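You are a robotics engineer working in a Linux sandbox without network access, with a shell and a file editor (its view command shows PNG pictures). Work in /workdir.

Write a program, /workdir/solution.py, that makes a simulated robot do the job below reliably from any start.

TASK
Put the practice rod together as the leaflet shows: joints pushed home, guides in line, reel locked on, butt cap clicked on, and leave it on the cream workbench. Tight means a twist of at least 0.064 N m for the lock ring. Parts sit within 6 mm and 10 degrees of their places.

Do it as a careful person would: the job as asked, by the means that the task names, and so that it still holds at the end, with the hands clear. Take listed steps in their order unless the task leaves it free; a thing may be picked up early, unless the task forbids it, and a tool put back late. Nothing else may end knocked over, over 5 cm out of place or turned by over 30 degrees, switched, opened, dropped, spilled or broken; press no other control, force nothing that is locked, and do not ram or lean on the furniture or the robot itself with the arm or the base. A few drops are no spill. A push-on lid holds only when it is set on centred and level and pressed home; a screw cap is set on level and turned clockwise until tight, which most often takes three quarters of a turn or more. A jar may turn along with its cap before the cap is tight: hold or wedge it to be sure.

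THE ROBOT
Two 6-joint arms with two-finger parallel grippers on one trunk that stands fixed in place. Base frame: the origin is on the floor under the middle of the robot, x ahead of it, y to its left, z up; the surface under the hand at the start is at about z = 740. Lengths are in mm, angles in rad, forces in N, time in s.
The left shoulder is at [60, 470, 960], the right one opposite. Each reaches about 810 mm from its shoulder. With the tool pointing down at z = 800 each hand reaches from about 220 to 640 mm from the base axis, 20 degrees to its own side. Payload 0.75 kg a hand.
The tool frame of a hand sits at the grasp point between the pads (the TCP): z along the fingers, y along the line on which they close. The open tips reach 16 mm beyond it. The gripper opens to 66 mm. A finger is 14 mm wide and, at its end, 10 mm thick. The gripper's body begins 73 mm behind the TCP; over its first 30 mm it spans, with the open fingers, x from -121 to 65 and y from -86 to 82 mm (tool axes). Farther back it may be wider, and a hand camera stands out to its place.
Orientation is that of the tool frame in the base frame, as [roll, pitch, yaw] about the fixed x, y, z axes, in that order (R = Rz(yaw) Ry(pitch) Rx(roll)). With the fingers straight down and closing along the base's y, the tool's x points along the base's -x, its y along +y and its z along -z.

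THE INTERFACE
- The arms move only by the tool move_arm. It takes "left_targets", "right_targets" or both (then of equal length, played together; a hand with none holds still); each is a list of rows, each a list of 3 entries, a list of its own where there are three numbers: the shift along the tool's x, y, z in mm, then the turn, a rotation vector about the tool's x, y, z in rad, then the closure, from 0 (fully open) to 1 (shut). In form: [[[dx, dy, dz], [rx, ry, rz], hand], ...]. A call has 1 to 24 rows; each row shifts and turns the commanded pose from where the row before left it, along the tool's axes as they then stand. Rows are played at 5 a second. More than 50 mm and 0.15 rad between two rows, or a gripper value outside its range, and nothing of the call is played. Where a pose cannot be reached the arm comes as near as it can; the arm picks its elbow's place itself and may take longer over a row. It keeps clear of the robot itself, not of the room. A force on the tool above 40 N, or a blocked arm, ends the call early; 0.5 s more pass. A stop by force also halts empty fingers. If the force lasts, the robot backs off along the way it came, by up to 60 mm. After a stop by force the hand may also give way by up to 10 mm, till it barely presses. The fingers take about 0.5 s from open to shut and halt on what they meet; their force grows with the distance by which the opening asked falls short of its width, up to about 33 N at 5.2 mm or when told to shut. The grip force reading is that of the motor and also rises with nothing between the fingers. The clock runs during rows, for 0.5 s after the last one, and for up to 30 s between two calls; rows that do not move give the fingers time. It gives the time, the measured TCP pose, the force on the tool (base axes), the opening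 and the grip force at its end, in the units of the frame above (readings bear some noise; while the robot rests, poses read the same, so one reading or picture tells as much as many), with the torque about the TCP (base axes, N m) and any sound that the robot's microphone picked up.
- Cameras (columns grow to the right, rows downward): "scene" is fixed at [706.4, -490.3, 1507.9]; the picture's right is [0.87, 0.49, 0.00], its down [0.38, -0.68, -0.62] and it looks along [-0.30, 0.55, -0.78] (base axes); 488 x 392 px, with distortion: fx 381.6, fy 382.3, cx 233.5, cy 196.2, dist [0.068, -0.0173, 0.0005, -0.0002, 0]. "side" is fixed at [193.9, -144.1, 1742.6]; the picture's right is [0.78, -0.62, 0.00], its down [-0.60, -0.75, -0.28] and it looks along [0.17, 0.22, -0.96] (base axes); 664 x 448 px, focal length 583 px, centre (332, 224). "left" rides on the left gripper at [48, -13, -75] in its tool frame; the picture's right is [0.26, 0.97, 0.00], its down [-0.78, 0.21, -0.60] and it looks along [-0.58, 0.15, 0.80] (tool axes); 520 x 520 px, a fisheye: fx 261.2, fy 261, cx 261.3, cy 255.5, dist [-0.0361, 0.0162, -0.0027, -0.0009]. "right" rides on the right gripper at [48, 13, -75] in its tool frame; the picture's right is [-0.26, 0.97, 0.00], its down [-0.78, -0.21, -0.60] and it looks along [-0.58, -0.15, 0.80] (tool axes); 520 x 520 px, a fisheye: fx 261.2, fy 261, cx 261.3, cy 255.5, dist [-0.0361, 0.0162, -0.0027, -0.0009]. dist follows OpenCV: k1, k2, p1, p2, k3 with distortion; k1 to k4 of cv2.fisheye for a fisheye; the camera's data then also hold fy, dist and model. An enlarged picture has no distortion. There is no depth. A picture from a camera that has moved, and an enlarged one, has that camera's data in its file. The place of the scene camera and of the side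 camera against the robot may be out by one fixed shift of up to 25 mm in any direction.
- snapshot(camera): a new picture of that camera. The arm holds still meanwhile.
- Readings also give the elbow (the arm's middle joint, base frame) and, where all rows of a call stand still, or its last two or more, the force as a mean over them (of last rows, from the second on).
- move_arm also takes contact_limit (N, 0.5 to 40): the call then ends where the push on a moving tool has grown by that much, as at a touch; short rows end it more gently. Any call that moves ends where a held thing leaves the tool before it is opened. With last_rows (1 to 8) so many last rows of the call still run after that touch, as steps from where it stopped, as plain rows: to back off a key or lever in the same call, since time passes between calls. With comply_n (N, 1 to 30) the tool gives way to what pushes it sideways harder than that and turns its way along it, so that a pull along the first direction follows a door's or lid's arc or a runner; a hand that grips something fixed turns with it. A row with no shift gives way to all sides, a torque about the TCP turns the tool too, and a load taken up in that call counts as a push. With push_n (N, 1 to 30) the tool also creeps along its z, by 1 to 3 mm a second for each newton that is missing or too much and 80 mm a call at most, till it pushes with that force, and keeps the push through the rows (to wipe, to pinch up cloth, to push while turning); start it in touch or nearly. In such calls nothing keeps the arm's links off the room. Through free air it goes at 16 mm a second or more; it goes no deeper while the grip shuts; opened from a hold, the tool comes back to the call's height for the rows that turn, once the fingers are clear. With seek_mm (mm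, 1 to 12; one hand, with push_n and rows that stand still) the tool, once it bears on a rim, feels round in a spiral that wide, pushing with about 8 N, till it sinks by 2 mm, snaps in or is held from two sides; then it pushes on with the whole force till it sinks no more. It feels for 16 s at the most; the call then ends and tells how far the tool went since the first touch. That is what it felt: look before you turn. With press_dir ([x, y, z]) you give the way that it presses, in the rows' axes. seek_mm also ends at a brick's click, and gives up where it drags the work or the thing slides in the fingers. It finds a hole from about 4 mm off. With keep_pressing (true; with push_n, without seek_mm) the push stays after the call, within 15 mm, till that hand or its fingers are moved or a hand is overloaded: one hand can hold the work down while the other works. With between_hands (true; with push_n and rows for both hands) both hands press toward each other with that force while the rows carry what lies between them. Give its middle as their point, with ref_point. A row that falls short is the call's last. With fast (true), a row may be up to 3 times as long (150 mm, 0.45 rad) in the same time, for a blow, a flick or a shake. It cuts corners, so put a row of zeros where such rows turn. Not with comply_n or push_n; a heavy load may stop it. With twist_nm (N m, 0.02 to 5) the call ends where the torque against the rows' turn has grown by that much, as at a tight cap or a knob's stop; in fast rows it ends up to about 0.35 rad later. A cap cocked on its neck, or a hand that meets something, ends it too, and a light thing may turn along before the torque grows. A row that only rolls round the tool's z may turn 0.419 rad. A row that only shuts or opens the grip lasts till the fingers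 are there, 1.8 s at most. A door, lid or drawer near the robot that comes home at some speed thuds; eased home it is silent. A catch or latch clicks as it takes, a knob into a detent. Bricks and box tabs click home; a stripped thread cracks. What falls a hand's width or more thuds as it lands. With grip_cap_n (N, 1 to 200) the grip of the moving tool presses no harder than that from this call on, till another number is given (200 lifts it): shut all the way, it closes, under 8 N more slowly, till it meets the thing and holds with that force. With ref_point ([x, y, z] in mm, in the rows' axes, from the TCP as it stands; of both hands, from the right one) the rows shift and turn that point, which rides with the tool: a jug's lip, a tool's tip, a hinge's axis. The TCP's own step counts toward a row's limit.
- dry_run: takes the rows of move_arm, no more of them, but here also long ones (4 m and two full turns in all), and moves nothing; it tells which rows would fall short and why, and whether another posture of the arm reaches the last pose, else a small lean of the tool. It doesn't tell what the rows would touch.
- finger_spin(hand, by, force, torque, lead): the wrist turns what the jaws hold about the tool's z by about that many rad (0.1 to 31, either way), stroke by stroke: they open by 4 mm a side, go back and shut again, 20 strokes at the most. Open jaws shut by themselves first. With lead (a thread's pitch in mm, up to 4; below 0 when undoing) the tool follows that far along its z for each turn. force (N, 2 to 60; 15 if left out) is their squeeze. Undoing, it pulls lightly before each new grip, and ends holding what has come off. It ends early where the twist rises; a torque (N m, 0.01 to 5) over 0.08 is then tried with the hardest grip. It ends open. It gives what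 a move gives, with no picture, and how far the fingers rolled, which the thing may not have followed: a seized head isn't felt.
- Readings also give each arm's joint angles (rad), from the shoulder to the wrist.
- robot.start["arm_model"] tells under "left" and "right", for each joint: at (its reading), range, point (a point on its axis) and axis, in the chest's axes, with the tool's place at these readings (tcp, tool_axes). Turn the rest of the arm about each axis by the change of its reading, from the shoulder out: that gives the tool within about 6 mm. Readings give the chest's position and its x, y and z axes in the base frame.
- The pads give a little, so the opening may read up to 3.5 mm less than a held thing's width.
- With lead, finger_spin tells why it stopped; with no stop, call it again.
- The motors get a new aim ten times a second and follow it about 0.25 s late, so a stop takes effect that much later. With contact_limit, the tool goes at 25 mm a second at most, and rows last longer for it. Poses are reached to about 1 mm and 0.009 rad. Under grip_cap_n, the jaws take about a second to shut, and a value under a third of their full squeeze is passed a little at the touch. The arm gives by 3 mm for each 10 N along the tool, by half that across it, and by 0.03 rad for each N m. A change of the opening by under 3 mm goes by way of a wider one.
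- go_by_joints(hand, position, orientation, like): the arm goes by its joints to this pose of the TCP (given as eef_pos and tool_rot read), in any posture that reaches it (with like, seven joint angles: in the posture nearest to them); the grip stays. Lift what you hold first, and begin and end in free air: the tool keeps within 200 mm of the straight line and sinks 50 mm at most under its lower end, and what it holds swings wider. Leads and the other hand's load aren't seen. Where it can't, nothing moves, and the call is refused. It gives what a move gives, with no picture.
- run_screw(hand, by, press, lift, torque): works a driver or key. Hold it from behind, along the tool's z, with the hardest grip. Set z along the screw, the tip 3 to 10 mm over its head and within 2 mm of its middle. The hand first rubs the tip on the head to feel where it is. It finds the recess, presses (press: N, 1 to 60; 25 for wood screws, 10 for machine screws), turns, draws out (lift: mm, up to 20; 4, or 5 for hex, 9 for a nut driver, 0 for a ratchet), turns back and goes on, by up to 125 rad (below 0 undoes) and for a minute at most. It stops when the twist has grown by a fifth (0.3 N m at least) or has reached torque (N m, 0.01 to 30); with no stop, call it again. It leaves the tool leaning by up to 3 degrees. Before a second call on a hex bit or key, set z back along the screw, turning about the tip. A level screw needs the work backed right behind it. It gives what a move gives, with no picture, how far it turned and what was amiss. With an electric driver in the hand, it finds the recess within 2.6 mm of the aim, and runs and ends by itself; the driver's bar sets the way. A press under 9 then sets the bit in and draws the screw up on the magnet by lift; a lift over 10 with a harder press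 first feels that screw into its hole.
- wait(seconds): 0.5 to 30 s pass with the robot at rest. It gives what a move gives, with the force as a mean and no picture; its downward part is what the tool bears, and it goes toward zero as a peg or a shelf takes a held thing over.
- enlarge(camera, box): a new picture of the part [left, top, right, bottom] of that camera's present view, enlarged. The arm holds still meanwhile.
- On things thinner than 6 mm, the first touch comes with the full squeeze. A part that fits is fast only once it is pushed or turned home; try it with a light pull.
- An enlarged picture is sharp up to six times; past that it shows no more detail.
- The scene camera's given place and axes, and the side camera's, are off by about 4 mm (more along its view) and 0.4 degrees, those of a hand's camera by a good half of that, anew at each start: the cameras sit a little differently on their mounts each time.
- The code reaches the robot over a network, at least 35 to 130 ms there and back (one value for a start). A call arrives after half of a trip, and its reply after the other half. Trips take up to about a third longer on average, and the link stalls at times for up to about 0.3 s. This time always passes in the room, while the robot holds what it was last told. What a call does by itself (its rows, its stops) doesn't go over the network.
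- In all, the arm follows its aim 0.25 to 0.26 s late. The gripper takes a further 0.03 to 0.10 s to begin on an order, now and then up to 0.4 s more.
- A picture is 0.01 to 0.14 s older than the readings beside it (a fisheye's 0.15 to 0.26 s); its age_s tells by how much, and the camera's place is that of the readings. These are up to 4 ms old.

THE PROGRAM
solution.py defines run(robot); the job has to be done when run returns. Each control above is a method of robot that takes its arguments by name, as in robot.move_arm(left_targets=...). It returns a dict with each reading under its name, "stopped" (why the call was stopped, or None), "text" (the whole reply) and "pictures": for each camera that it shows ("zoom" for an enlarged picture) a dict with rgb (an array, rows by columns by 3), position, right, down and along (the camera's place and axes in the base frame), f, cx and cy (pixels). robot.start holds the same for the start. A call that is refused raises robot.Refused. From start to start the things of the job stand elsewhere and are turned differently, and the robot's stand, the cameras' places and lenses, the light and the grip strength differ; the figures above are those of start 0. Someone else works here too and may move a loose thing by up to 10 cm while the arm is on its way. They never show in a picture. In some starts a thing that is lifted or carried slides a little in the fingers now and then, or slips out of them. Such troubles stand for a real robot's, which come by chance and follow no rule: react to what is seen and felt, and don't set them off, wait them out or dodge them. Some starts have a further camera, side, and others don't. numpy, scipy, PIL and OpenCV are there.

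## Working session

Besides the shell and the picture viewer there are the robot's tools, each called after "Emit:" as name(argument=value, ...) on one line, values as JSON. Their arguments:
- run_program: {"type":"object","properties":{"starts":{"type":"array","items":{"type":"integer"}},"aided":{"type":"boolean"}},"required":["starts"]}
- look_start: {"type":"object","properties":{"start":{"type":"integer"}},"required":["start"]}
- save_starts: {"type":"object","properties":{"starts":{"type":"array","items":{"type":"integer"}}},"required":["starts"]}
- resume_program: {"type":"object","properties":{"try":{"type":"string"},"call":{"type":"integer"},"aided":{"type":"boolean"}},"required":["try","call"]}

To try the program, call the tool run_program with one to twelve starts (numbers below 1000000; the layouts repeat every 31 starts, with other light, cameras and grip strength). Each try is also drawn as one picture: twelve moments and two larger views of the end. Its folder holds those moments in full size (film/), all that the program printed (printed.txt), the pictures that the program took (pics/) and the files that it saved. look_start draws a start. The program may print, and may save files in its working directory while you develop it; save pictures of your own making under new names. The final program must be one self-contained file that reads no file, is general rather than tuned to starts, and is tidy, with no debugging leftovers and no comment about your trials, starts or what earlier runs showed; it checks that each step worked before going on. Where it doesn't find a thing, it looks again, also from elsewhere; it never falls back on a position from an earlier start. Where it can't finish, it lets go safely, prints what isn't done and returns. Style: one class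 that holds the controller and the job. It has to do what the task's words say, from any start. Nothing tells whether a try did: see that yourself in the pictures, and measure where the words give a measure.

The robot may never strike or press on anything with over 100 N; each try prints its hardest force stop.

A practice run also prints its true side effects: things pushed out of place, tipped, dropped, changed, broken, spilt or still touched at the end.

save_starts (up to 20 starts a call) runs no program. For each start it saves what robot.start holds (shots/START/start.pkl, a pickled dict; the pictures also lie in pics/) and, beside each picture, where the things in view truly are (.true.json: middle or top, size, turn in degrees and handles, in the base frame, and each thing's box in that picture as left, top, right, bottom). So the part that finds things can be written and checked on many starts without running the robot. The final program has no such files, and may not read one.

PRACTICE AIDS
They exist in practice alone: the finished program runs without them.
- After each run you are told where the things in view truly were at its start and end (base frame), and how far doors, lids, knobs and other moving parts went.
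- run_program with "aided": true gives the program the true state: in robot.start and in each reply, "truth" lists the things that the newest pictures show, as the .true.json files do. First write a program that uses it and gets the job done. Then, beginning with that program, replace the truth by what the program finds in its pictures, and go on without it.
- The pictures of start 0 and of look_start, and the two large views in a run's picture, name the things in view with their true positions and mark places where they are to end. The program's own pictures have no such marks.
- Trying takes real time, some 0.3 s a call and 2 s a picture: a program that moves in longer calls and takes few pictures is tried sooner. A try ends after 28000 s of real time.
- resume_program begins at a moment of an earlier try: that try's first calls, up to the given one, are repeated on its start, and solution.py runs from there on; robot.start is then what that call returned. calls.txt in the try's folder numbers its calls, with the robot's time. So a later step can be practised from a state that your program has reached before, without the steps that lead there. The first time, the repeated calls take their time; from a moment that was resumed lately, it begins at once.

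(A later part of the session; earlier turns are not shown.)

```bash
cd /workdir; cat src/a_geom.py src/b_parts.py src/d_arm.py
```

```text
"""Puts the practice rod together with two arms, guided by the hand cameras."""
from contextlib import suppress
from functools import lru_cache, partial
from itertools import product
from types import SimpleNamespace as Bag

import cv2
import numpy as np
from numpy.linalg import inv
from scipy.optimize import least_squares
from scipy.sparse.csgraph import dijkstra
from scipy.spatial import ConvexHull
from scipy.spatial.distance import cdist
from scipy.spatial.transform import Rotation

X, Y, Z = np.eye(3)
DEG = np.pi / 180


# ---------------------------------------------------------------- geometry

def rot(v):
    return Rotation.from_rotvec(v).as_matrix()


def turn(axis, a):
    c, s, R = np.cos(a), np.sin(a), np.eye(3)
    i, k = (axis + 1) % 3, (axis + 2) % 3
    R[i, i], R[i, k], R[k, i], R[k, k] = c, -s, s, c
    return R


def rotvec(R):
    return Rotation.from_matrix(R).as_rotvec()


def norm(v):
    return np.linalg.norm(v, axis=-1)


def unit(v):
    v = np.asarray(v, float)
    return v / (norm(v)[..., None] + 1e-12)


def pose(R=np.eye(3), p=(0, 0, 0)):
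    T = np.eye(4)
    T[:3, :3], T[:3, 3] = R, p
    return T


def shift(*p):
    return pose(p=np.ravel(p))


def spin(v, about=(0, 0, 0)):
    """The turn by rotation vector v about a point."""
    R = rot(v)
    return pose(R, about - R @ about)


def at(T, P):
    return np.asarray(P, float) @ T[:3, :3].T + T[:3, 3]


def axes_xz(x, z):
    """Axes with x as given and z as near to the given z as can be."""
    y = unit(np.cross(z, x))
    return np.column_stack([unit(x), y, np.cross(unit(x), y)])


def heading(a):
    return np.array([np.cos(a), np.sin(a), 0.0])


def wrap(a):
    return (a + np.pi) % (2 * np.pi) - np.pi


def aside(a, other, least):
    """The angle nearest to a that is at least so far from the other one."""
    return other + np.pi + np.clip(wrap(a - other - np.pi), least - np.pi, np.pi - least)


def level(T, height):
    """A pose brought to a height, with its x in the plane and its z up."""
    return pose(turn(2, np.arctan2(T[1, 0], T[0, 0])), (*T[:2, 3], height))


# --------------------------------------------------------------- the parts

# Ranges of log(R/G), log(B/G) and log(brightest channel).
COLOURS = {
    'red': ((0.85, 9), (-0.45, 0.6), (4.4, 9)),
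    'yellow': ((-0.05, 0.38), (-9, -0.85), (4.3, 9)),
    'green': ((-9, -0.2), (-9, -0.2), (3.6, 9)),
    'blue': ((-9, -0.1), (0.33, 9), (3.8, 9)),
    'white': ((-0.1, 0.25), (-0.42, 0.1), (4.8, 9)),
    'brown': ((0.42, 1.0), (-0.62, 0.0), (3.3, 5.15)),
    'grey': ((-0.05, 0.3), (-0.4, 0.1), (3.7, 4.95)),
    'cork': ((0.2, 0.45), (-0.7, -0.33), (4.6, 9)),
    'teal': ((-9, -0.08), (-0.1, 0.33), (3.0, 9)),
    'black': ((-0.3, 0.45), (-0.5, 0.3), (0, 4.45)),
}


def lathe(parts, rims=(), T=np.eye(4), bore=0):
    """A solid turned about x, from parts (s0, s1, r0, r1, colour) and rims (s, r) that show as lines."""
    return Bag(kind='lathe', parts=parts, rims=rims, T=T, bore=bore,
               s=np.ravel([p[:2] for p in parts]), r=np.ravel([p[2:4] for p in parts]))


def wire(points, gauge):
    return Bag(kind='wire', points=np.array(points, float), gauge=gauge)


def hull(corners, colour=None):
    corners = np.array(corners, float)
    h = ConvexHull(corners)
    edges = [(*corners[np.intersect1d(h.simplices[i], h.simplices[j])], h.equations[[i, j]])
             for i in range(len(h.simplices)) for j in h.neighbors[i]
             if i < j and h.equations[i, :3] @ h.equations[j, :3] < 0.9999]
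    return Bag(kind='hull', planes=h.equations, edges=edges, corners=corners, colour=colour)


def box(xs, ys, zs, colour=None):
    return hull([(x, y, z) for x in xs for y in ys for z in zs], colour)


def placed(shape, T):
    """A copy of a shape, moved by T."""
    return [lathe(s.parts, s.rims, T @ s.T, s.bore) if s.kind == 'lathe' else
            wire(at(T, s.points), s.gauge) if s.kind == 'wire' else hull(at(T, s.corners), s.colour) for s in shape]


def fingers(width):
    """Both fingers in the tool's frame."""
    corners = [(5.4, -0.2, 16.4), (5, 2.6, 16.4), (32, 6.6, -56), (32, 7, -90), (32, 52, -90), (32, 50, -56), (24, 42, -42)]
    return [hull([(3.3 + k * x, side * (width / 2 + y), z) for x, y, z in corners for k in (-1, 1)], 'black')
            for side in (-1, 1)]


def finger_outline(width):
    """The fingers' edges that stand out against the room in the hand camera's picture."""
    corners = np.array([(-22.8, 5.6, -45), (-1.84, 0, 16.2), (8.44, 0, 16.2), (7.97, 2.4, 16.2), (13.5, 12.7, -10)])
    line = np.vstack([np.linspace(a, b, n, endpoint=False) for a, b, n in zip(corners, corners[1:], (20, 8, 1, 12))])
    return [wire((line + Y * width / 2) * [1, side, 1], 0) for side in (-1, 1)]


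# A rod part's frame: origin at its thin end, x toward the butt, z toward the guides.
# Radii of spigot, blank (thin and thick end) and ferrule; places and height of the guides.
SECTIONS = {
    'red': Bag(spigot=1.0, blank=(1.3, 2.0), ferrule=3.65, guides=(60, 126), height=7.0),
    'yellow': Bag(spigot=1.85, blank=(1.9, 2.7), ferrule=4.2, guides=(60, 126), height=8.3),
    'green': Bag(spigot=2.4, blank=(2.5, 3.3), ferrule=4.7, guides=(100,), height=9.6),
    'blue': Bag(spigot=2.9, blank=(3.0, 3.75), ferrule=5.2, guides=(100,), height=13.5),
    'white': Bag(spigot=3.45, blank=(3.5, 4.2), ferrule=5.8, guides=(100,), height=15.0),
}
SPIGOT, LENGTH, BUTT, DOT = 24.0, 200.0, 277.0, 1.22
PITCH = LENGTH - SPIGOT


def blank_radius(name, s):
    if name == 'butt':
        return 3.8 + 0.01 * (s - SPIGOT)
    k = SECTIONS[name]
    return float(np.interp(s, (SPIGOT, 150, 176.5), (*k.blank, k.ferrule)))


def section(name):
    k = SECTIONS[name]
    start = 13 if name == 'red' else SPIGOT
    parts = [(0, 1.3, k.spigot - 0.8, k.spigot, None), (1.3, start, k.spigot, k.spigot, None if name == 'red' else 'grey')]
    rims = [(0, k.spigot - 0.8), (start, k.spigot), (176.5, k.ferrule), (LENGTH, k.ferrule)]
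    cuts = [start, *[g + d for g in k.guides for d in (-18.7, -7.5, 7.5, 17.5)], 150, 176.5]
    for i, (a, b) in enumerate(zip(cuts, cuts[1:])):
        wrapped = i % 2 and b < 150
        parts.append((a, b, *[blank_radius(name, s) + 0.2 * wrapped for s in (a, b)], name if wrapped else 'brown'))
    parts.append((176.5, LENGTH, k.ferrule, k.ferrule, name))
    shape, a = [lathe(parts, rims)], np.linspace(-np.pi, np.pi, 17)
    for g in k.guides:
        snake = k.height < 10
        r = (k.height - (0 if snake else 2.3)) / 2
        z = blank_radius(name, g) + k.height - r + r * np.cos(a)
        shape.append(wire(np.column_stack([g + snake * 2.1 * a, r * np.sin(a), z]), 0.3 if snake else 0.7))
    return shape


def butt():
    cork = [(56, 7.4), (65, 8.9), (90, 11.1), (110, 12.2), (130, 12.4), (155, 11.7), (166, 11.8), (180, 12.7)]
    front = lathe([(0, 1.5, 2.9, 3.78, None), (1.5, 24, 3.78, 3.78, 'grey'), (24, 52, 3.8, 4.1, 'brown'), (52, 56, 5.45, 5.45, None),
                   *[(a, b, ra, rb, 'cork') for (a, ra), (b, rb) in zip(cork, cork[1:])], (180, 185, 10.2, 10.2, None)],
                  [(0, 2.9), (24, 3.8), (52, 4.1), (56, 7.4), (180, 12.7), (185, 10.2)])
    seat = lathe([(185, 246, 8, 8, 'brown'), (246, 266, 7.9, 7.9, None), (266, 276, 5.9, 5.9, None), (276, 277, 5.9, 4.7, None)],
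                 [(246, 8), (266, 7.9), (277, 4.7)])
    return [seat, front, box((180.4, 185), (-8.1, 8.1), (8.1, 11.9)), box((185.3, 189.1), (-8.3, 8.3), (4.3, 12))]


def reel():
    """Origin in the middle of the foot's sole, x along the foot, y toward the handle, z toward the spool."""
    drum = lathe([(-17, -11.6, 19.9, 19.9, None), (-11, 13, 30.35, 30.35, None), (13, 13.8, 27, 27, None), (13.8, 18.9, 30, 30, 'teal')],
                 [(-17, 19.9), (-11.05, 23.1), (-11, 30.35), (13, 30.35), (13.8, 30), (18.9, 30), (18.95, 24), (21.9, 6.1)],
                 pose(axes_xz(Y, Z), HUB))
    foot = [(i * x, k * 5.8, z) for x, z in ((TOE, 0), (TOE, 1), (20, 2.6), (6.4, 3.8)) for i in (-1, 1) for k in (-1, 1)]
    return [drum, hull(foot, 'teal'), box((-6.4, 6.4), (-4.7, 4.7), (3.8, 12.9), 'teal')]


# Ring and cap have their origin in the mouth, with x toward the top.
HUB, TOE = 42.7 * Z, 31.2
SEATED = shift(217.1, 0, 8.2)
THREAD, LOCKED, CAPPED = 250.3, 245.0, 264.3
LEAD, NOTCH, TIGHT = 1.5 / (2 * np.pi), 0.22, 0.075
AROUND = np.array([(x, y, z) for x in (0, 18) for y in (-14, 14) for z in (-14, 14)])
SHAPES = {**{name: section(name) for name in SECTIONS}, 'butt': butt(), 'reel': reel(),
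          'ring': [lathe([(0, 16, 14.2, 14.2, None)], [(0, 14.2), (4.7, 14.2), (16, 14.1), (16.05, 9.6)], bore=8.4)],
          'cap': [lathe([(0, 9, 11, 13.5, 'black'), (9, 16, 13.5, 13.5, 'black'), (16, 20, 13.5, 11, 'black')], [(0, 11), (20, 11)])]}
ORDER, FITTINGS = (*SECTIONS, 'butt'), ('reel', 'ring', 'cap')

# How the sections lie in their rest, whose origin is between the middles of their axes.
BENCH, RESTING = 740.0, 764.0
SLOTS = {name: pose(axes_xz(way * X, guides), (-100 * way, y, 0)) for name, y, way, guides in (
    ('yellow', -68, 1, Y), ('blue', -34, 1, -Z), ('red', 0, 1, -Y), ('white', 34, -1, Y), ('green', 68, -1, -Y))}
SHAPES['rest'] = [solid for name, T in SLOTS.items() for solid in placed(SHAPES[name], T)]


def pattern(name):
    """What a lying thing shows from above: colours, each with its points about the thing's middle."""
    def row(places, aside=(0,)):
        return np.array([(x, y) for x in places for y in aside], float)

    def circle(r, a=np.arange(0, 360, 36)):
        return r * np.column_stack([np.cos(np.multiply(a, DEG)), np.sin(np.multiply(a, DEG))])

    if name in SECTIONS:
        wraps = [g + d for g in SECTIONS[name].guides for d in (-113, -87)]
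        return [(name, row((82, 88, 94))), (name, row(wraps)), ('thing', row(range(-95, 76, 17))), ('brown', row((-66, 50, 60, 68)))]
    if name == 'rest':
        return [(name, at(T, np.outer((183, 193), X))[:, :2]) for name, T in SLOTS.items()] + [
            ('plain', row((-130, 130), (-60, 0, 60))), ('thing', row((-85, 0, 85), (-80, 0, 80)))]
    if name == 'butt':
        return [('brown', row((-106, -96, 58, 72, 86, 100))), ('cork', row(range(-60, 40, 16))), ('thing', row(range(-132, 135, 24))),
                ('plain', row((-125, -110, 115, 130), (-30, 30)))]
    if name == 'reel':
        return [('teal', np.vstack([circle(24), circle(12)])), ('thing', row((-28, -18, 18, 28), (41,))),
                ('plain', circle(50, range(165, 376, 30))), ('plain', row((-50, 50), (41,)))]
    return [('thing', circle(11))] * 3 + [('plain', circle(33, range(a, a + 90, 30))) for a in range(0, 360, 90)]


def lying(name):
    """How high over the bench a thing's pattern is, and the poses that the thing may have in the pattern's frame."""
    if name in ORDER:
        middle = shift(-(BUTT if name == 'butt' else LENGTH) / 2, 0, 0)
        return 20 if name == 'butt' else 15, [middle @ pose(turn(0, a * DEG)) for a in (90, -90, 0, 180)]
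    if name == 'reel':
        return 24, [pose(axes_xz(X, -Y), -7 * Z) @ shift(-HUB)]
    return (RESTING - BENCH, [np.eye(4)]) if name == 'rest' else (10, [pose(axes_xz(Z, X), -10 * Z)])


# ---------------------------------------------------------------- the arms

HANDS = ('left', 'right')
OTHER = {'left': 'right', 'right': 'left'}
SIDE = {'left': 1, 'right': -1}
SHOULDER = {h: np.array([60, 470 * SIDE[h], 960.0]) for h in HANDS}
SENSE = {h: np.array([-SIDE[h], 1, 1, -SIDE[h], 1, -SIDE[h]]) for h in HANDS}
UPPER, FORE, WRIST, KINK = 305.85, 300.0, 199.75, 0.19595
LIMITS = np.array([(-3.05, 3.05), (-1.81, 1.22), (0.04, 3.10), (-3.05, 3.05), (-1.83, 2.19), (-3.05, 3.05)])
WEIGHT = np.array([3, 3, 2.5, 1, 1, 0.6])
PAD = np.array([3.3, 0, 5.0])


def links(hand, q):
    """Elbow, wrist and tool pose at the joint angles q."""
    base = turn(2, q[0])
    elbow = SHOULDER[hand] + UPPER * (base @ turn(1, q[1] + KINK))[:, 2]
    fore = base @ turn(1, q[1] + q[2] - np.pi / 2)
    wrist = elbow + FORE * fore[:, 0]
    R = fore @ turn(0, q[3]) @ turn(1, q[4]) @ turn(0, q[5]) @ turn(1, np.pi / 2)
    return elbow, wrist, pose(R, wrist + WRIST * R[:, 2])


def forward(hand, q):
    return links(hand, q)[2]


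def leeway(q):
    """How far each joint is from its limits, and the wrist from lying straight."""
    return np.r_[np.minimum(q - LIMITS[:, 0], LIMITS[:, 1] - q), abs(q[4]) - 0.2]


def posture(hand, T, margin=0.0, bend=1):
    """The joint angles that put the tool at T, the wrist bent down (1) or up (-1); None if there are none."""
    w = T[:3, 3] - WRIST * T[:3, 2] - SHOULDER[hand]
    d = norm(w)
    if not 60 < d < UPPER + FORE - 2 - 100 * margin:
        return None
    q0 = np.arctan2(w[1], w[0])
    q1 = np.arccos(w[2] / d) - np.arccos((UPPER ** 2 + d * d - FORE ** 2) / (2 * UPPER * d)) - KINK
    q2 = np.pi + KINK - np.arccos((UPPER ** 2 + FORE ** 2 - d * d) / (2 * UPPER * FORE))
    M = (turn(2, q0) @ turn(1, q1 + q2 - np.pi / 2)).T @ T[:3, :3]
    q3, q4 = np.arctan2(bend * M[1, 2], -bend * M[2, 2]), bend * np.arccos(np.clip(M[0, 2], -1, 1))
    N = (turn(0, q3) @ turn(1, q4)).T @ M
    q = np.array([q0, q1, q2, q3, q4, np.arctan2(N[1, 0], -N[2, 0])])
    return q if leeway(q).min() > margin else None


def gap(A, B):
    """Shift and turn that lead from pose A to pose B, in the outer frame's axes."""
    return np.r_[B[:3, 3] - A[:3, 3], rotvec(B[:3, :3] @ A[:3, :3].T)]


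def between(A, B, t):
    d = t * gap(A, B)
    return pose(rot(d[3:]) @ A[:3, :3], A[:3, 3] + d[:3])


def grasp(part, s, way, facing, tilt=0.0, pad=PAD):
    """The tool pose that holds a rod part at s, reaching in along `way`.

    The hand's camera lies toward the butt (facing 1) or toward the tip (-1); the fingers
    lean that way by `tilt`.
    """
    R = axes_xz(facing * part[:3, 0], way) @ turn(1, tilt)
    return pose(R, at(part, s * X) - R @ pad)


CORE = {'reel': HUB + 4 * Y, 'ring': 15 * X, 'cap': 16 * X}
NEAR_END = {'red': 78, 'yellow': 78, 'green': 58, 'blue': 58, 'white': 58, 'butt': 68}
OPENING = {**dict.fromkeys(SECTIONS, 28), 'butt': 42, 'reel': 66, 'ring': 44, 'cap': 44}
GRIP = pose(axes_xz(-Z, -X), (PAD[2] + 15) * Z)


def grasp_from_above(name, part, yaw, lean):
    """The tool pose that holds the lying reel, or the standing ring or cap."""
    R = axes_xz(turn(2, yaw) @ -part[:3, 2] * [1, 1, 0], -Z) @ turn(1, lean)
    return pose(R, at(part, CORE[name]) - R @ (PAD * [name == 'reel', 0, 1]))


def grips(name, stray, by_middle):
    """The ways to pick a part up, each with its cost; each gives the tool's pose from the part's.

    A stray rod part may lie on the bare bench or across another, so it is taken with the fingertips.
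    """
    if name in FITTINGS:
        yaws = range(-30, 31, 15) if name == 'reel' else range(-90, 91, 30)
        return [(abs(lean) + abs(yaw) / 25, partial(grasp_from_above, name, yaw=yaw * DEG, lean=lean * DEG))
                for lean in range(-30, 31, 5) for yaw in yaws]
    places = [(0, NEAR_END[name], {'red': 0, 'yellow': 22}.get(name, 20))] + [(32, 78, 15)] * (name == 'red')
    places = places * (not by_middle) + [(120, s, tilt) for s in (110, 130, 150) for tilt in (-15, 0, 15)] * (stray or name == 'butt')
    pad = PAD + stray * (3 if name == 'butt' else 5) * Z
    return [(cost + abs(lean) + 30 * (abs(lean) > 30),
             lambda T, s=s, tilt=tilt, lean=lean: grasp(T, s, rot(T[:3, 0] * lean * DEG) @ -Z, -1, tilt * DEG, pad))
            for cost, s, tilt in places for lean in range(-40, 41, 5)]


def centred(name, H):
    """A part's pose in the hand once the pads have pressed it into the plane between them."""
    core = CORE.get(name, grip_place(H) * X)
    axis = H[:3, int(name == 'reel')]
    return shift(0, -at(H, core)[1], 0) @ spin(np.cross(axis, axis * [1, 0, 1]), at(H, core)) @ H


def grip_place(H):
    """Where along a rod part a hand holds it."""
    return at(inv(H), PAD)[0]


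def grip_roll(H):
    """From which side a hand holds a rod part: 0 with the guides turned away from it."""
    return np.arctan2(-H[2, 1], H[2, 2])


FINGER_BALLS = np.array([(3, side * y, z, r) for side in (-1, 1)
                         for y, z, r in ((2, 10, 7), (6, -3, 12), (12, -22, 18), (24, -48, 26))], float)
HAND_BALLS = np.array([(0, y, -88, 34 - abs(y) / 8) for y in (-62, -31, 0, 31, 62)] + [
    (50, -13, -80, 18), (-92, 0, -96, 33), (-50, 0, -105, 24), (0, 0, -125, 42), (0, 0, -162, 48)])
ALONG_ARM = np.linspace(0, 1, 7)[:, None]


def at4(T, B):
    """Balls (x, y, z, radius), moved by T."""
    B = np.reshape(B, (-1, 4))
    return np.column_stack([at(T, B[:, :3]), B[:, 3]])


def hand_balls(hand, width):
    """Balls that cover the fingers (the first eight) and the rest of a hand, in the tool's frame."""
    return np.vstack([FINGER_BALLS + np.sign(FINGER_BALLS) * [0, width / 2, 0, 0], HAND_BALLS * [1, SIDE[hand], 1, 1]])


def balls(hand, q, width, load=()):
    """Balls that cover a hand, its arm, and what it holds."""
    elbow, wrist, T = links(hand, q)
    arm = np.vstack([np.r_[a, ra] + ALONG_ARM * np.r_[b - a, rb - ra]
                     for a, b, ra, rb in ((wrist, elbow, 48, 42), (elbow, SHOULDER[hand], 55, 60))])
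    return at4(T, hand_balls(hand, width)), arm, at4(T, load)


def apart(a, b):
    """The least distance between two sets of balls."""
    if not len(a) or not len(b):
        return 1e3
    return (cdist(a[:, :3], b[:, :3]) - a[:, 3:] - b[:, 3]).min()


def leaflet_clearance(B, back):
    """How far each ball's middle is from the leaflet, which leans away from a foot behind `back`."""
    return np.maximum((back - B[:, 0] + 0.45 * (B[:, 2] - BENCH)) * 0.91, B[:, 2] - 1010)


def room_clearance(B, room):
    """How far balls stay from the bench's things, the robot's deck and mast, the leaflet, the shelf and the next benches."""
    x, y, z, r = B.T
    deck = np.hypot(np.maximum(x - 195, 0), np.maximum(z - 832, 0))
    mast = np.maximum(x - 120, 1400 - z)
    leaflet = leaflet_clearance(B, room.back)
    shelf = np.maximum(room.edge + 335 - x, 1660 - z)
    beside = np.maximum(np.minimum(room.left - y, y - room.right), z - 1020)
    return (np.min([z - 780, deck, mast, leaflet, shelf, beside, room.edge + 640 - x], 0) - r).min()


BULK = {**{name: np.array([(s, 0, 0, 9) for s in np.linspace(0, LENGTH, 11)]) for name in SECTIONS},
        'butt': np.array([(s, 0, 0, 12) for s in np.linspace(0, BUTT, 16)]),
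        'reel': np.array([(0, 3, 43, 34), (-22, 0, 2, 10), (22, 0, 2, 10), (0, 22, 43, 22)], float),
        'ring': np.array([(8, 0, 0, 16.0)]), 'cap': np.array([(10, 0, 0, 15.0)]),
        'rest': np.array([(x, y, -38, 20.0) for x in np.linspace(-95, 95, 7) for y in np.linspace(-82, 82, 7)] +
                         [(x, y, -6, 10) for x in (-60, 60) for y in np.linspace(-80, 80, 11)]),
        'cradle': np.array([(x, y, -38, 20.0) for x in np.linspace(68, 188, 6) for y in (-14, 14)] +
                           [(x, y, -8, 9) for x in (83, 173) for y in (-16, 0, 16)])}
```

```bash
cd /workdir; cat src/e_ctrl.py
```

```text
MOUNT = {'left': pose(rot([-0.5441, -0.4184, 1.2642]), [48, -13, -75.3]),
         'right': pose(rot([-0.4489, -0.582, 1.7593]), [48, 13, -75.3])}
DOWN = axes_xz(-X, -Z)
PARK = {h: pose(DOWN, [300, 380 * SIDE[h], 1020]) for h in HANDS}
STOW = {h: pose(turn(2, 1.3 * SIDE[h]) @ DOWN, [130, 700 * SIDE[h], 1080]) for h in HANDS}
LAYING = posture('right', pose(axes_xz(Y, -Z), [300, -330, 860]))
PICKER = {**dict.fromkeys(SECTIONS, 'left'), **dict.fromkeys(('butt', *FITTINGS), 'right')}


def hold(hand, name, s, roll, play, side):
    """A hand's grip on the rod: by which part, where, from which side give or take `play`, and which way it faces."""
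    return Bag(hand=hand, name=name, s=s, roll=roll * DEG, play=play * DEG, side=side)


# While a part is the rod's last: the grip in which the next one is fitted, and a spare grip for the other hand.
HOLDS = {**{name: (hold('right', name, 155, roll, 8, 1), hold('left', name, NEAR_END[name], roll - 180, 25, -1))
            for name, roll in (('red', 197), ('yellow', 156), ('green', 134), ('blue', 200))},
         'white': (hold('left', 'white', 155, 190, 8, 1), hold('right', 'blue', 60, 197, 8, 1)),
         'butt': (hold('left', 'butt', 135, -45, 15, 1), hold('right', 'butt', 80, 90, 4, -1))}


class Setback(Exception):
    """A step did not work; it may be tried again."""


class RodBuilder:
    """The controller of both arms, and the job."""

    def __init__(self, robot):
        self.robot = robot
        self.joints, self.width, self.clicks = {}, {}, 0
        self.note(robot.start)
        self.aim, self.plan = dict(self.joints), dict(self.joints)
        self.offset = {h: np.zeros(6) for h in HANDS}
        self.lag = {h: np.array([[-3, -24, -9, -3, -3, -3], [3, 10, 6, 3, 3, 3]]) * 1e-3 for h in HANDS}
        self.trend = {h: np.zeros(6) for h in HANDS}
        self.closure = {h: 0.0 for h in HANDS}
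        self.mount, self.lens = dict(MOUNT), robot.start['pictures']
        self.room = Bag(edge=200, back=540, left=640, right=-580)
        self.dice = np.random.default_rng(0)
        self.place, self.strays, self.search_near = {}, set(), np.array([450, 220])
        self.held = {h: None for h in HANDS}
        self.rod, self.fitted, self.twist = ['red'], {}, 0.0
        self.calibrated = self.locked = self.laid_down = False
        self.skew, self.way_out = np.eye(4), None
        self.setback, self.failures, self.start_afresh = None, 0, False

    # ------------------------------------------------------------- moving

    def note(self, reply):
        self.reply = reply
        self.clicks += any(word in reply.get('text', '').partition('heard')[2] for word in ('snap', 'click'))
        for h in HANDS:
            self.joints[h] = np.delete(reply[h + '_joint angles'], 2) * SENSE[h]
            self.width[h] = reply[h + '_width']

    def angles(self, hand):
        return self.joints[hand] + self.offset[hand]

    def tool(self, hand):
        return forward(hand, self.angles(hand))

    def planned(self, hand):
        return forward(hand, self.plan[hand])

    def reach(self, hand, T, bend=None):
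        q = posture(hand, T, 0, bend or np.sign(self.plan[hand][4]))
        if q is None:
            raise Setback(f'the {hand} hand cannot reach {T[:3, 3].round()}')
        return q

    def path(self, hand, goal):
        """Joint angles on the way to given joint angles, or on the straight way to a pose."""
        if goal.ndim == 1:
            return np.linspace(self.plan[hand], goal, 25)
        way = [self.reach(hand, between(self.planned(hand), goal, t)) for t in np.linspace(0, 1, 25)[1:]]
        return np.array([self.plan[hand], *way])

    def rows(self, hand, way):
        """Rows that lead through the joint angles, each joint aimed ahead by what its friction holds it back."""
        rows, (low, high) = [], self.lag[hand]
        for q in way:
            self.trend[hand] = np.clip(self.trend[hand] + (q - self.plan[hand]) / 0.0015, -1, 1)
            aim = q - self.offset[hand] + (high + low + self.trend[hand] * (high - low)) / 2
            d = gap(forward(hand, self.aim[hand]), forward(hand, aim))
            aim = self.aim[hand] + (aim - self.aim[hand]) / max(1, norm(d[:3]) / 47, norm(d[3:]) / 0.143)
            step = inv(forward(hand, self.aim[hand])) @ forward(hand, aim)
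            rows.append([step[:3, 3].tolist(), rotvec(step[:3, :3]).tolist(), self.closure[hand]])
            self.aim[hand], self.plan[hand] = aim, q
        return rows

    def anchor(self, hand):
        """Commands the pose in which an arm stands, so that the rows that follow start from a known one."""
        self.plan[hand], self.trend[hand] = self.angles(hand), np.zeros(6)
        self.aim[hand] = self.joints[hand] + self.lag[hand].mean(0)
        T = forward(hand, self.aim[hand])
        with suppress(self.robot.Refused):
            self.note(self.robot.go_by_joints(hand=hand, position=T[:3, 3].tolist(), like=list(self.reply[hand + '_joint angles']),
                                              orientation=Rotation.from_matrix(T[:3, :3]).as_euler('xyz').tolist()))
            log('anchored', hand, (self.aim[hand] - self.joints[hand]) * 1e3)

    def play(self, ways, rest=1, **options):
        """Leads the hands through joint angles, one set a row, and learns from it how far the joints lag."""
        count = len(next(iter(ways.values()))) + rest
        ways = {h: np.vstack([way] + [way[-1]] * rest) for h, way in ways.items()}
        before = dict(self.joints)
        for i in range(0, count, 24):
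            self.note(self.robot.move_arm(**{h + '_targets': self.rows(h, way[i:i + 24]) for h, way in ways.items()}, **options))
            watch(self)
            if self.reply['stopped']:
                for h in HANDS:
                    if h in ways or h in self.reply['stopped']:
                        self.aim[h], self.plan[h] = self.joints[h], self.angles(h)
                raise Setback(self.reply['stopped'])
            astray = i + 24 >= count and any(abs(self.joints[h] - self.aim[h]).max() > 0.5 for h in ways)
            if astray or 'out of reach' in self.reply['text']:
                for h in ways:
                    self.anchor(h)
                raise Setback('an arm fell short')
        for h in ways:
            for k in np.flatnonzero((abs(self.joints[h] - before[h]) > 0.08) & (abs(self.trend[h]) == 1)):
                side = int(self.trend[h][k] > 0)
                self.lag[h][side, k] += 0.3 * np.clip(self.aim[h][k] - self.joints[h][k] - self.lag[h][side, k], -0.01, 0.01)

    def move(self, goals, step=22, swing=0.1, **options):
        """Moves one or both hands; a row covers about `step` mm and `swing` rad at most."""
        ways = {h: self.path(h, goal) for h, goal in goals.items()}
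        count = 2
        for h, way in ways.items():
            poses = [forward(h, q) for q in way]
            d = np.array([gap(a, b) for a, b in zip(poses, poses[1:])])
            count = max(count, 24 * norm(d[:, :3]).max() / step, 24 * norm(d[:, 3:]).max() / swing,
                        24 * abs(np.diff(way, axis=0)).max() / 0.2)
        pace = np.ones(int(np.ceil(count))) if count < 6 else np.r_[0.3, 0.7, np.ones(int(count) - 1), 0.7, 0.3]
        t = 24 * np.cumsum(pace) / pace.sum()
        self.play({h: np.column_stack([np.interp(t, range(25), c) for c in way.T]) for h, way in ways.items()}, **options)

    def nudge(self, hand, d, **pace):
        self.move({hand: shift(d) @ self.planned(hand)}, **pace)

    def lower(self, hand, goal, beyond=0):
        """Lowers a hand to a pose, and in small steps so far beyond it. Where it bears on something, it eases off and stays."""
        sag, free = (self.planned(hand) - self.tool(hand))[2, 3], self.reply[hand + '_force'][2]
        self.move({hand: shift(0, 0, max(0, sag)) @ goal}, step=6)
        for _ in range(10):
            above = self.tool(hand)[2, 3] - goal[2, 3] + beyond
            log('   lower', above, self.reply[hand + '_force'][2] - free)
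            if self.reply[hand + '_force'][2] > free + 8:
                return self.nudge(hand, 3 * Z)
            if above < 2:
                return
            self.nudge(hand, -min(above, 3) * Z)

    def relax(self, *hands):
        """Takes the push out of the arms, where they stand."""
        for h in hands:
            self.plan[h], self.trend[h] = self.angles(h), np.zeros(6)
        self.play({h: [self.plan[h]] for h in hands})

    def grip(self, hand, width, rows=3):
        """Opens or shuts the fingers while the arm stands."""
        self.closure[hand] = float(np.clip(1 - width / 66, 0, 1))
        self.play({hand: [self.plan[hand]]}, rows - 1)

    # ----------------------------------------------------------- planning

    def load(self, hand):
        """Balls that cover what a hand holds, in the tool's frame."""
        part = self.held[hand]
        if not part:
            return ()
        if part.name not in self.rod:
            return at4(part.H, BULK[part.name])
        k = self.rod.index(part.name)
        B = [at4(shift(PITCH * (i - k), 0, 0), BULK[name]) for i, name in enumerate(self.rod)]
        return at4(part.H, np.vstack(B + [at4(T, BULK[name]) for name, T in self.fitted.items()]))

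    def clearance(self, hand, way):
        """For each of these joint angles: the room to the other arm, and to everything else.

        A long rod that is held by a thin section also lacks room where it leans far.
        """
        other, part = OTHER[hand], self.held[hand]
        still = np.vstack(balls(other, self.angles(other), self.width[other], self.load(other)))
        width, carried, room = max(self.width[hand], 66 * (1 - self.closure[hand])), self.load(hand), []
        frail = part and part.name in self.rod and part.name != 'butt' and len(self.rod) > 2
        for q in way:
            body, arm, load = balls(hand, q, width, carried)
            moving = np.vstack([body, arm[:-3], load])
            upright = 200 * (unit(load[0] - load[10])[2] - 0.7) if frail else 1e3
            room.append((apart(moving, still), min(apart(load, arm), room_clearance(moving, self.room), upright)))
        return np.array(room)

    def route(self, hand, end):
        """Joint angles by which an arm gets through free air to `end`, or None."""
        start = self.plan[hand]
        ends = self.clearance(hand, (start, end))
        if ends[1, 0] < 0:
            return None
        stops, dice = [start, end], self.dice

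        def roomy(way):
            need = np.minimum(*[c - 3 + 25 * norm((way - q) * WEIGHT)[:, None] for c, q in zip(ends, (start, end))])
            return (self.clearance(hand, way) >= np.minimum(20, need)).all()

        @lru_cache(None)
        def free(i, k):
            way = np.linspace(stops[i], stops[k], int(norm((stops[k] - stops[i]) * WEIGHT) / 0.08) + 6)
            return all(roomy(way[first::6]) for first in (3, 1, 4, 2, 0, 5))

        if free(0, 1):
            return stops
        for k in range(6000):
            q = start + dice.random() * (end - start) + dice.standard_normal(6) * dice.uniform(0.2, 1.6) / WEIGHT
            if k % 2:
                T = between(forward(hand, start), forward(hand, end), dice.random())
                T = shift(dice.normal(0, 110, 3)) @ spin(dice.normal(0, (0.15, 0.15, 1.2)), T[:3, 3]) @ T
                q = posture(hand, T, 0, np.sign(q[4]))
            if q is not None and leeway(q).min() > 0.1 and roomy(q[None]):
                stops.append(q)
                if len(stops) > 200:
                    break
        cost = cdist(stops * WEIGHT, stops * WEIGHT) + 0.5
        for _ in range(2000):
            onward, chain = dijkstra(cost, indices=1, return_predecessors=True)[1], [0]
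            if onward[0] < 0:
                break
            while chain[-1] != 1:
                chain.append(onward[chain[-1]])
            blocked = next((leg for leg in zip(chain, chain[1:]) if not free(*sorted(leg))), None)
            if blocked is None:
                return [stops[i] for i in chain]
            cost[blocked] = cost[blocked[::-1]] = 0

    def park(self, hand, spots=PARK):
        """Takes a hand out of the way: an empty one to its spot, and a full one to its own side, upright as it is."""
        bend, poses = 1, [spots[hand]]
        if self.held[hand]:
            bend, poses = np.sign(self.plan[hand][4]), []
        poses += [pose(turn(2, a * SIDE[hand]) @ self.planned(hand)[:3, :3], (x, 340 * SIDE[hand], z))
                  for a in (0, 0.6, 1.2) for x, z in ((330, 1020), (420, 1020), (420, 1150))]
        for T in poses:
            q = posture(hand, T, 0.08, bend)
            if q is not None and self.clearance(hand, [q]).min() > 15:
                return self.travel(hand, q, False)

    def make_way(self, hand, needed):
        """Shifts a hand aside, by as little as frees the room that the balls `needed` take."""
        ways = unit([(x, y * SIDE[hand], z) for x in (0, -1) for y in (1, 0) for z in (0, 1)][:-2] + [Z - X])
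        if apart(np.vstack(balls(hand, self.plan[hand], self.width[hand], self.load(hand))), needed) > 30:
            return
        for d in [far * way for far in (50, 100, 160, 230, 320) for way in ways]:
            q = posture(hand, shift(d) @ self.planned(hand), 0.08, np.sign(self.plan[hand][4]))
            if (q is not None and apart(np.vstack(balls(hand, q, self.width[hand], self.load(hand))), needed) > 40
                    and self.clearance(hand, [q]).min() > 15):
                return self.travel(hand, q, False)
        self.park(hand)

    def travel(self, hand, goal, yielding=True):
        """Takes a hand through free air to a pose or to joint angles; the other arm makes way if it has to."""
        end = goal if goal.ndim == 1 else self.reach(hand, goal)
        if yielding:
            self.make_way(OTHER[hand], np.vstack(balls(hand, end, 66, self.load(hand))))
        for _ in range(3):
            route = self.route(hand, end)
            if route is None and yielding:
                log('making way (park) for', hand)
                self.park(OTHER[hand], STOW)
                route = self.route(hand, end)
            if route is None:
                log('NO WAY', self.clearance(hand, (self.plan[hand], end)).ravel())
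                keep(self, 'noway', hand, end)
                break
            log('travel', hand, len(route), self.clearance(hand, [route[0], end]).ravel().round())
            try:
                for q in route[1:]:
                    self.move({hand: q}, step=30, swing=0.08 if len(self.load(hand)) > 15 else 0.12)
                log('   residual', hand, gap(self.tool(hand), self.planned(hand)) * S6)
                return
            except Setback:
                log('SHORT', self.joints[hand], end)
                if self.reply['stopped']:
                    raise
        raise Setback(f'there is no free way for the {hand} hand')

    def stage(self, scene, centre, toward, then=()):
        """Finds where in the air two hands best work together, and gives each hand's first posture there.

        `scene(u)` gives each hand's poses in the rod's frame, and a cost, for a free number u. The point
        `centre` of the rod comes near the middle of the bench, and its butt end points about along `toward`;
        after a failure, somewhere else is preferred. `then` lists hands with a posture that they have to take next.
        """
        loads, wish = {h: self.load(h) for h in HANDS}, self.dice.normal(0, min(self.failures, 1.5), 6)

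        def strain(hand, way):
            if any(q is None for q in way) or np.ptp(way, axis=0).max() > 1.5:
                return 1e6
            edge = np.min([leeway(q) for q in way], 0) - [0, 0, 0.3, 0, -0.15, 0, 0.1]
            cost = 60 * (np.maximum(0.35 - edge, 0) ** 2).sum()
            for weight, q in [(max(0.2, len(loads[hand]) / 60), self.plan[hand])] + [(1.5, q) for h, q in then if h == hand]:
                d = way[0] - q
                cost += weight * np.hypot(norm(d * WEIGHT), d[3] + d[5])
            return cost

        def trial(z):
            R = axes_xz(toward, -X) @ rot([0, 0.2 * z[3], 0.2 * z[4]]) @ turn(0, z[5] * 2)
            W = pose(R, [410, 0, 980] + z[:3] * [50, 70, 60]) @ shift(-centre, 0, 0)
            (poses, cost), ways = scene(z[6]), {}
            for h in poses:
                ways[h] = min(([posture(h, W @ T, 0.06, bend) for T in poses[h]] for bend in (1, -1)), key=partial(strain, h))
                cost += strain(h, ways[h]) + len(loads[h]) / 8 * (np.cross(W[:3, 0], Z) @ (W @ poses[h][0])[:3, 1]) ** 2
            for k in (0, -1) if cost < 1e6 else ():
                (body_a, arm_a, load_a), (body_b, arm_b, load_b) = (balls(h, ways[h][k], 20, loads[h]) for h in poses)
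                bodies = np.vstack([body_a, body_b, load_a, load_b])
                room = [room_clearance(np.vstack([bodies, arm_a[:-3], arm_b[:-3]]), self.room), apart(arm_a, arm_b),
                        apart(arm_a[1:], np.vstack([body_b, load_a, load_b])),
                        apart(arm_b[1:], np.vstack([body_a, load_a, load_b]))]
                cost += (np.maximum(40 - np.array(room), 0) ** 2).sum() / 150
            cost += 0.25 * norm((z[:6] - wish)[:6 if self.failures else 5]) ** 2
            return Bag(z=z, u=z[6], cost=cost, **{h: way[0] for h, way in ways.items()})

        tried = [trial(z) for z in self.dice.standard_normal((500, 7))]
        for size in (0.4, 0.3, 0.2, 0.12, 0.08):
            tried = sorted(tried, key=lambda t: t.cost)[:5]
            tried += [trial(z) for near in tried for z in near.z + size * self.dice.standard_normal((14, 7))]
        best = min(tried, key=lambda t: t.cost)
        log('stage', best.cost, best.z, best.left, best.right)
        if best.cost > 60:
            raise Setback('there is no room for both hands')
        return vars(best)
```

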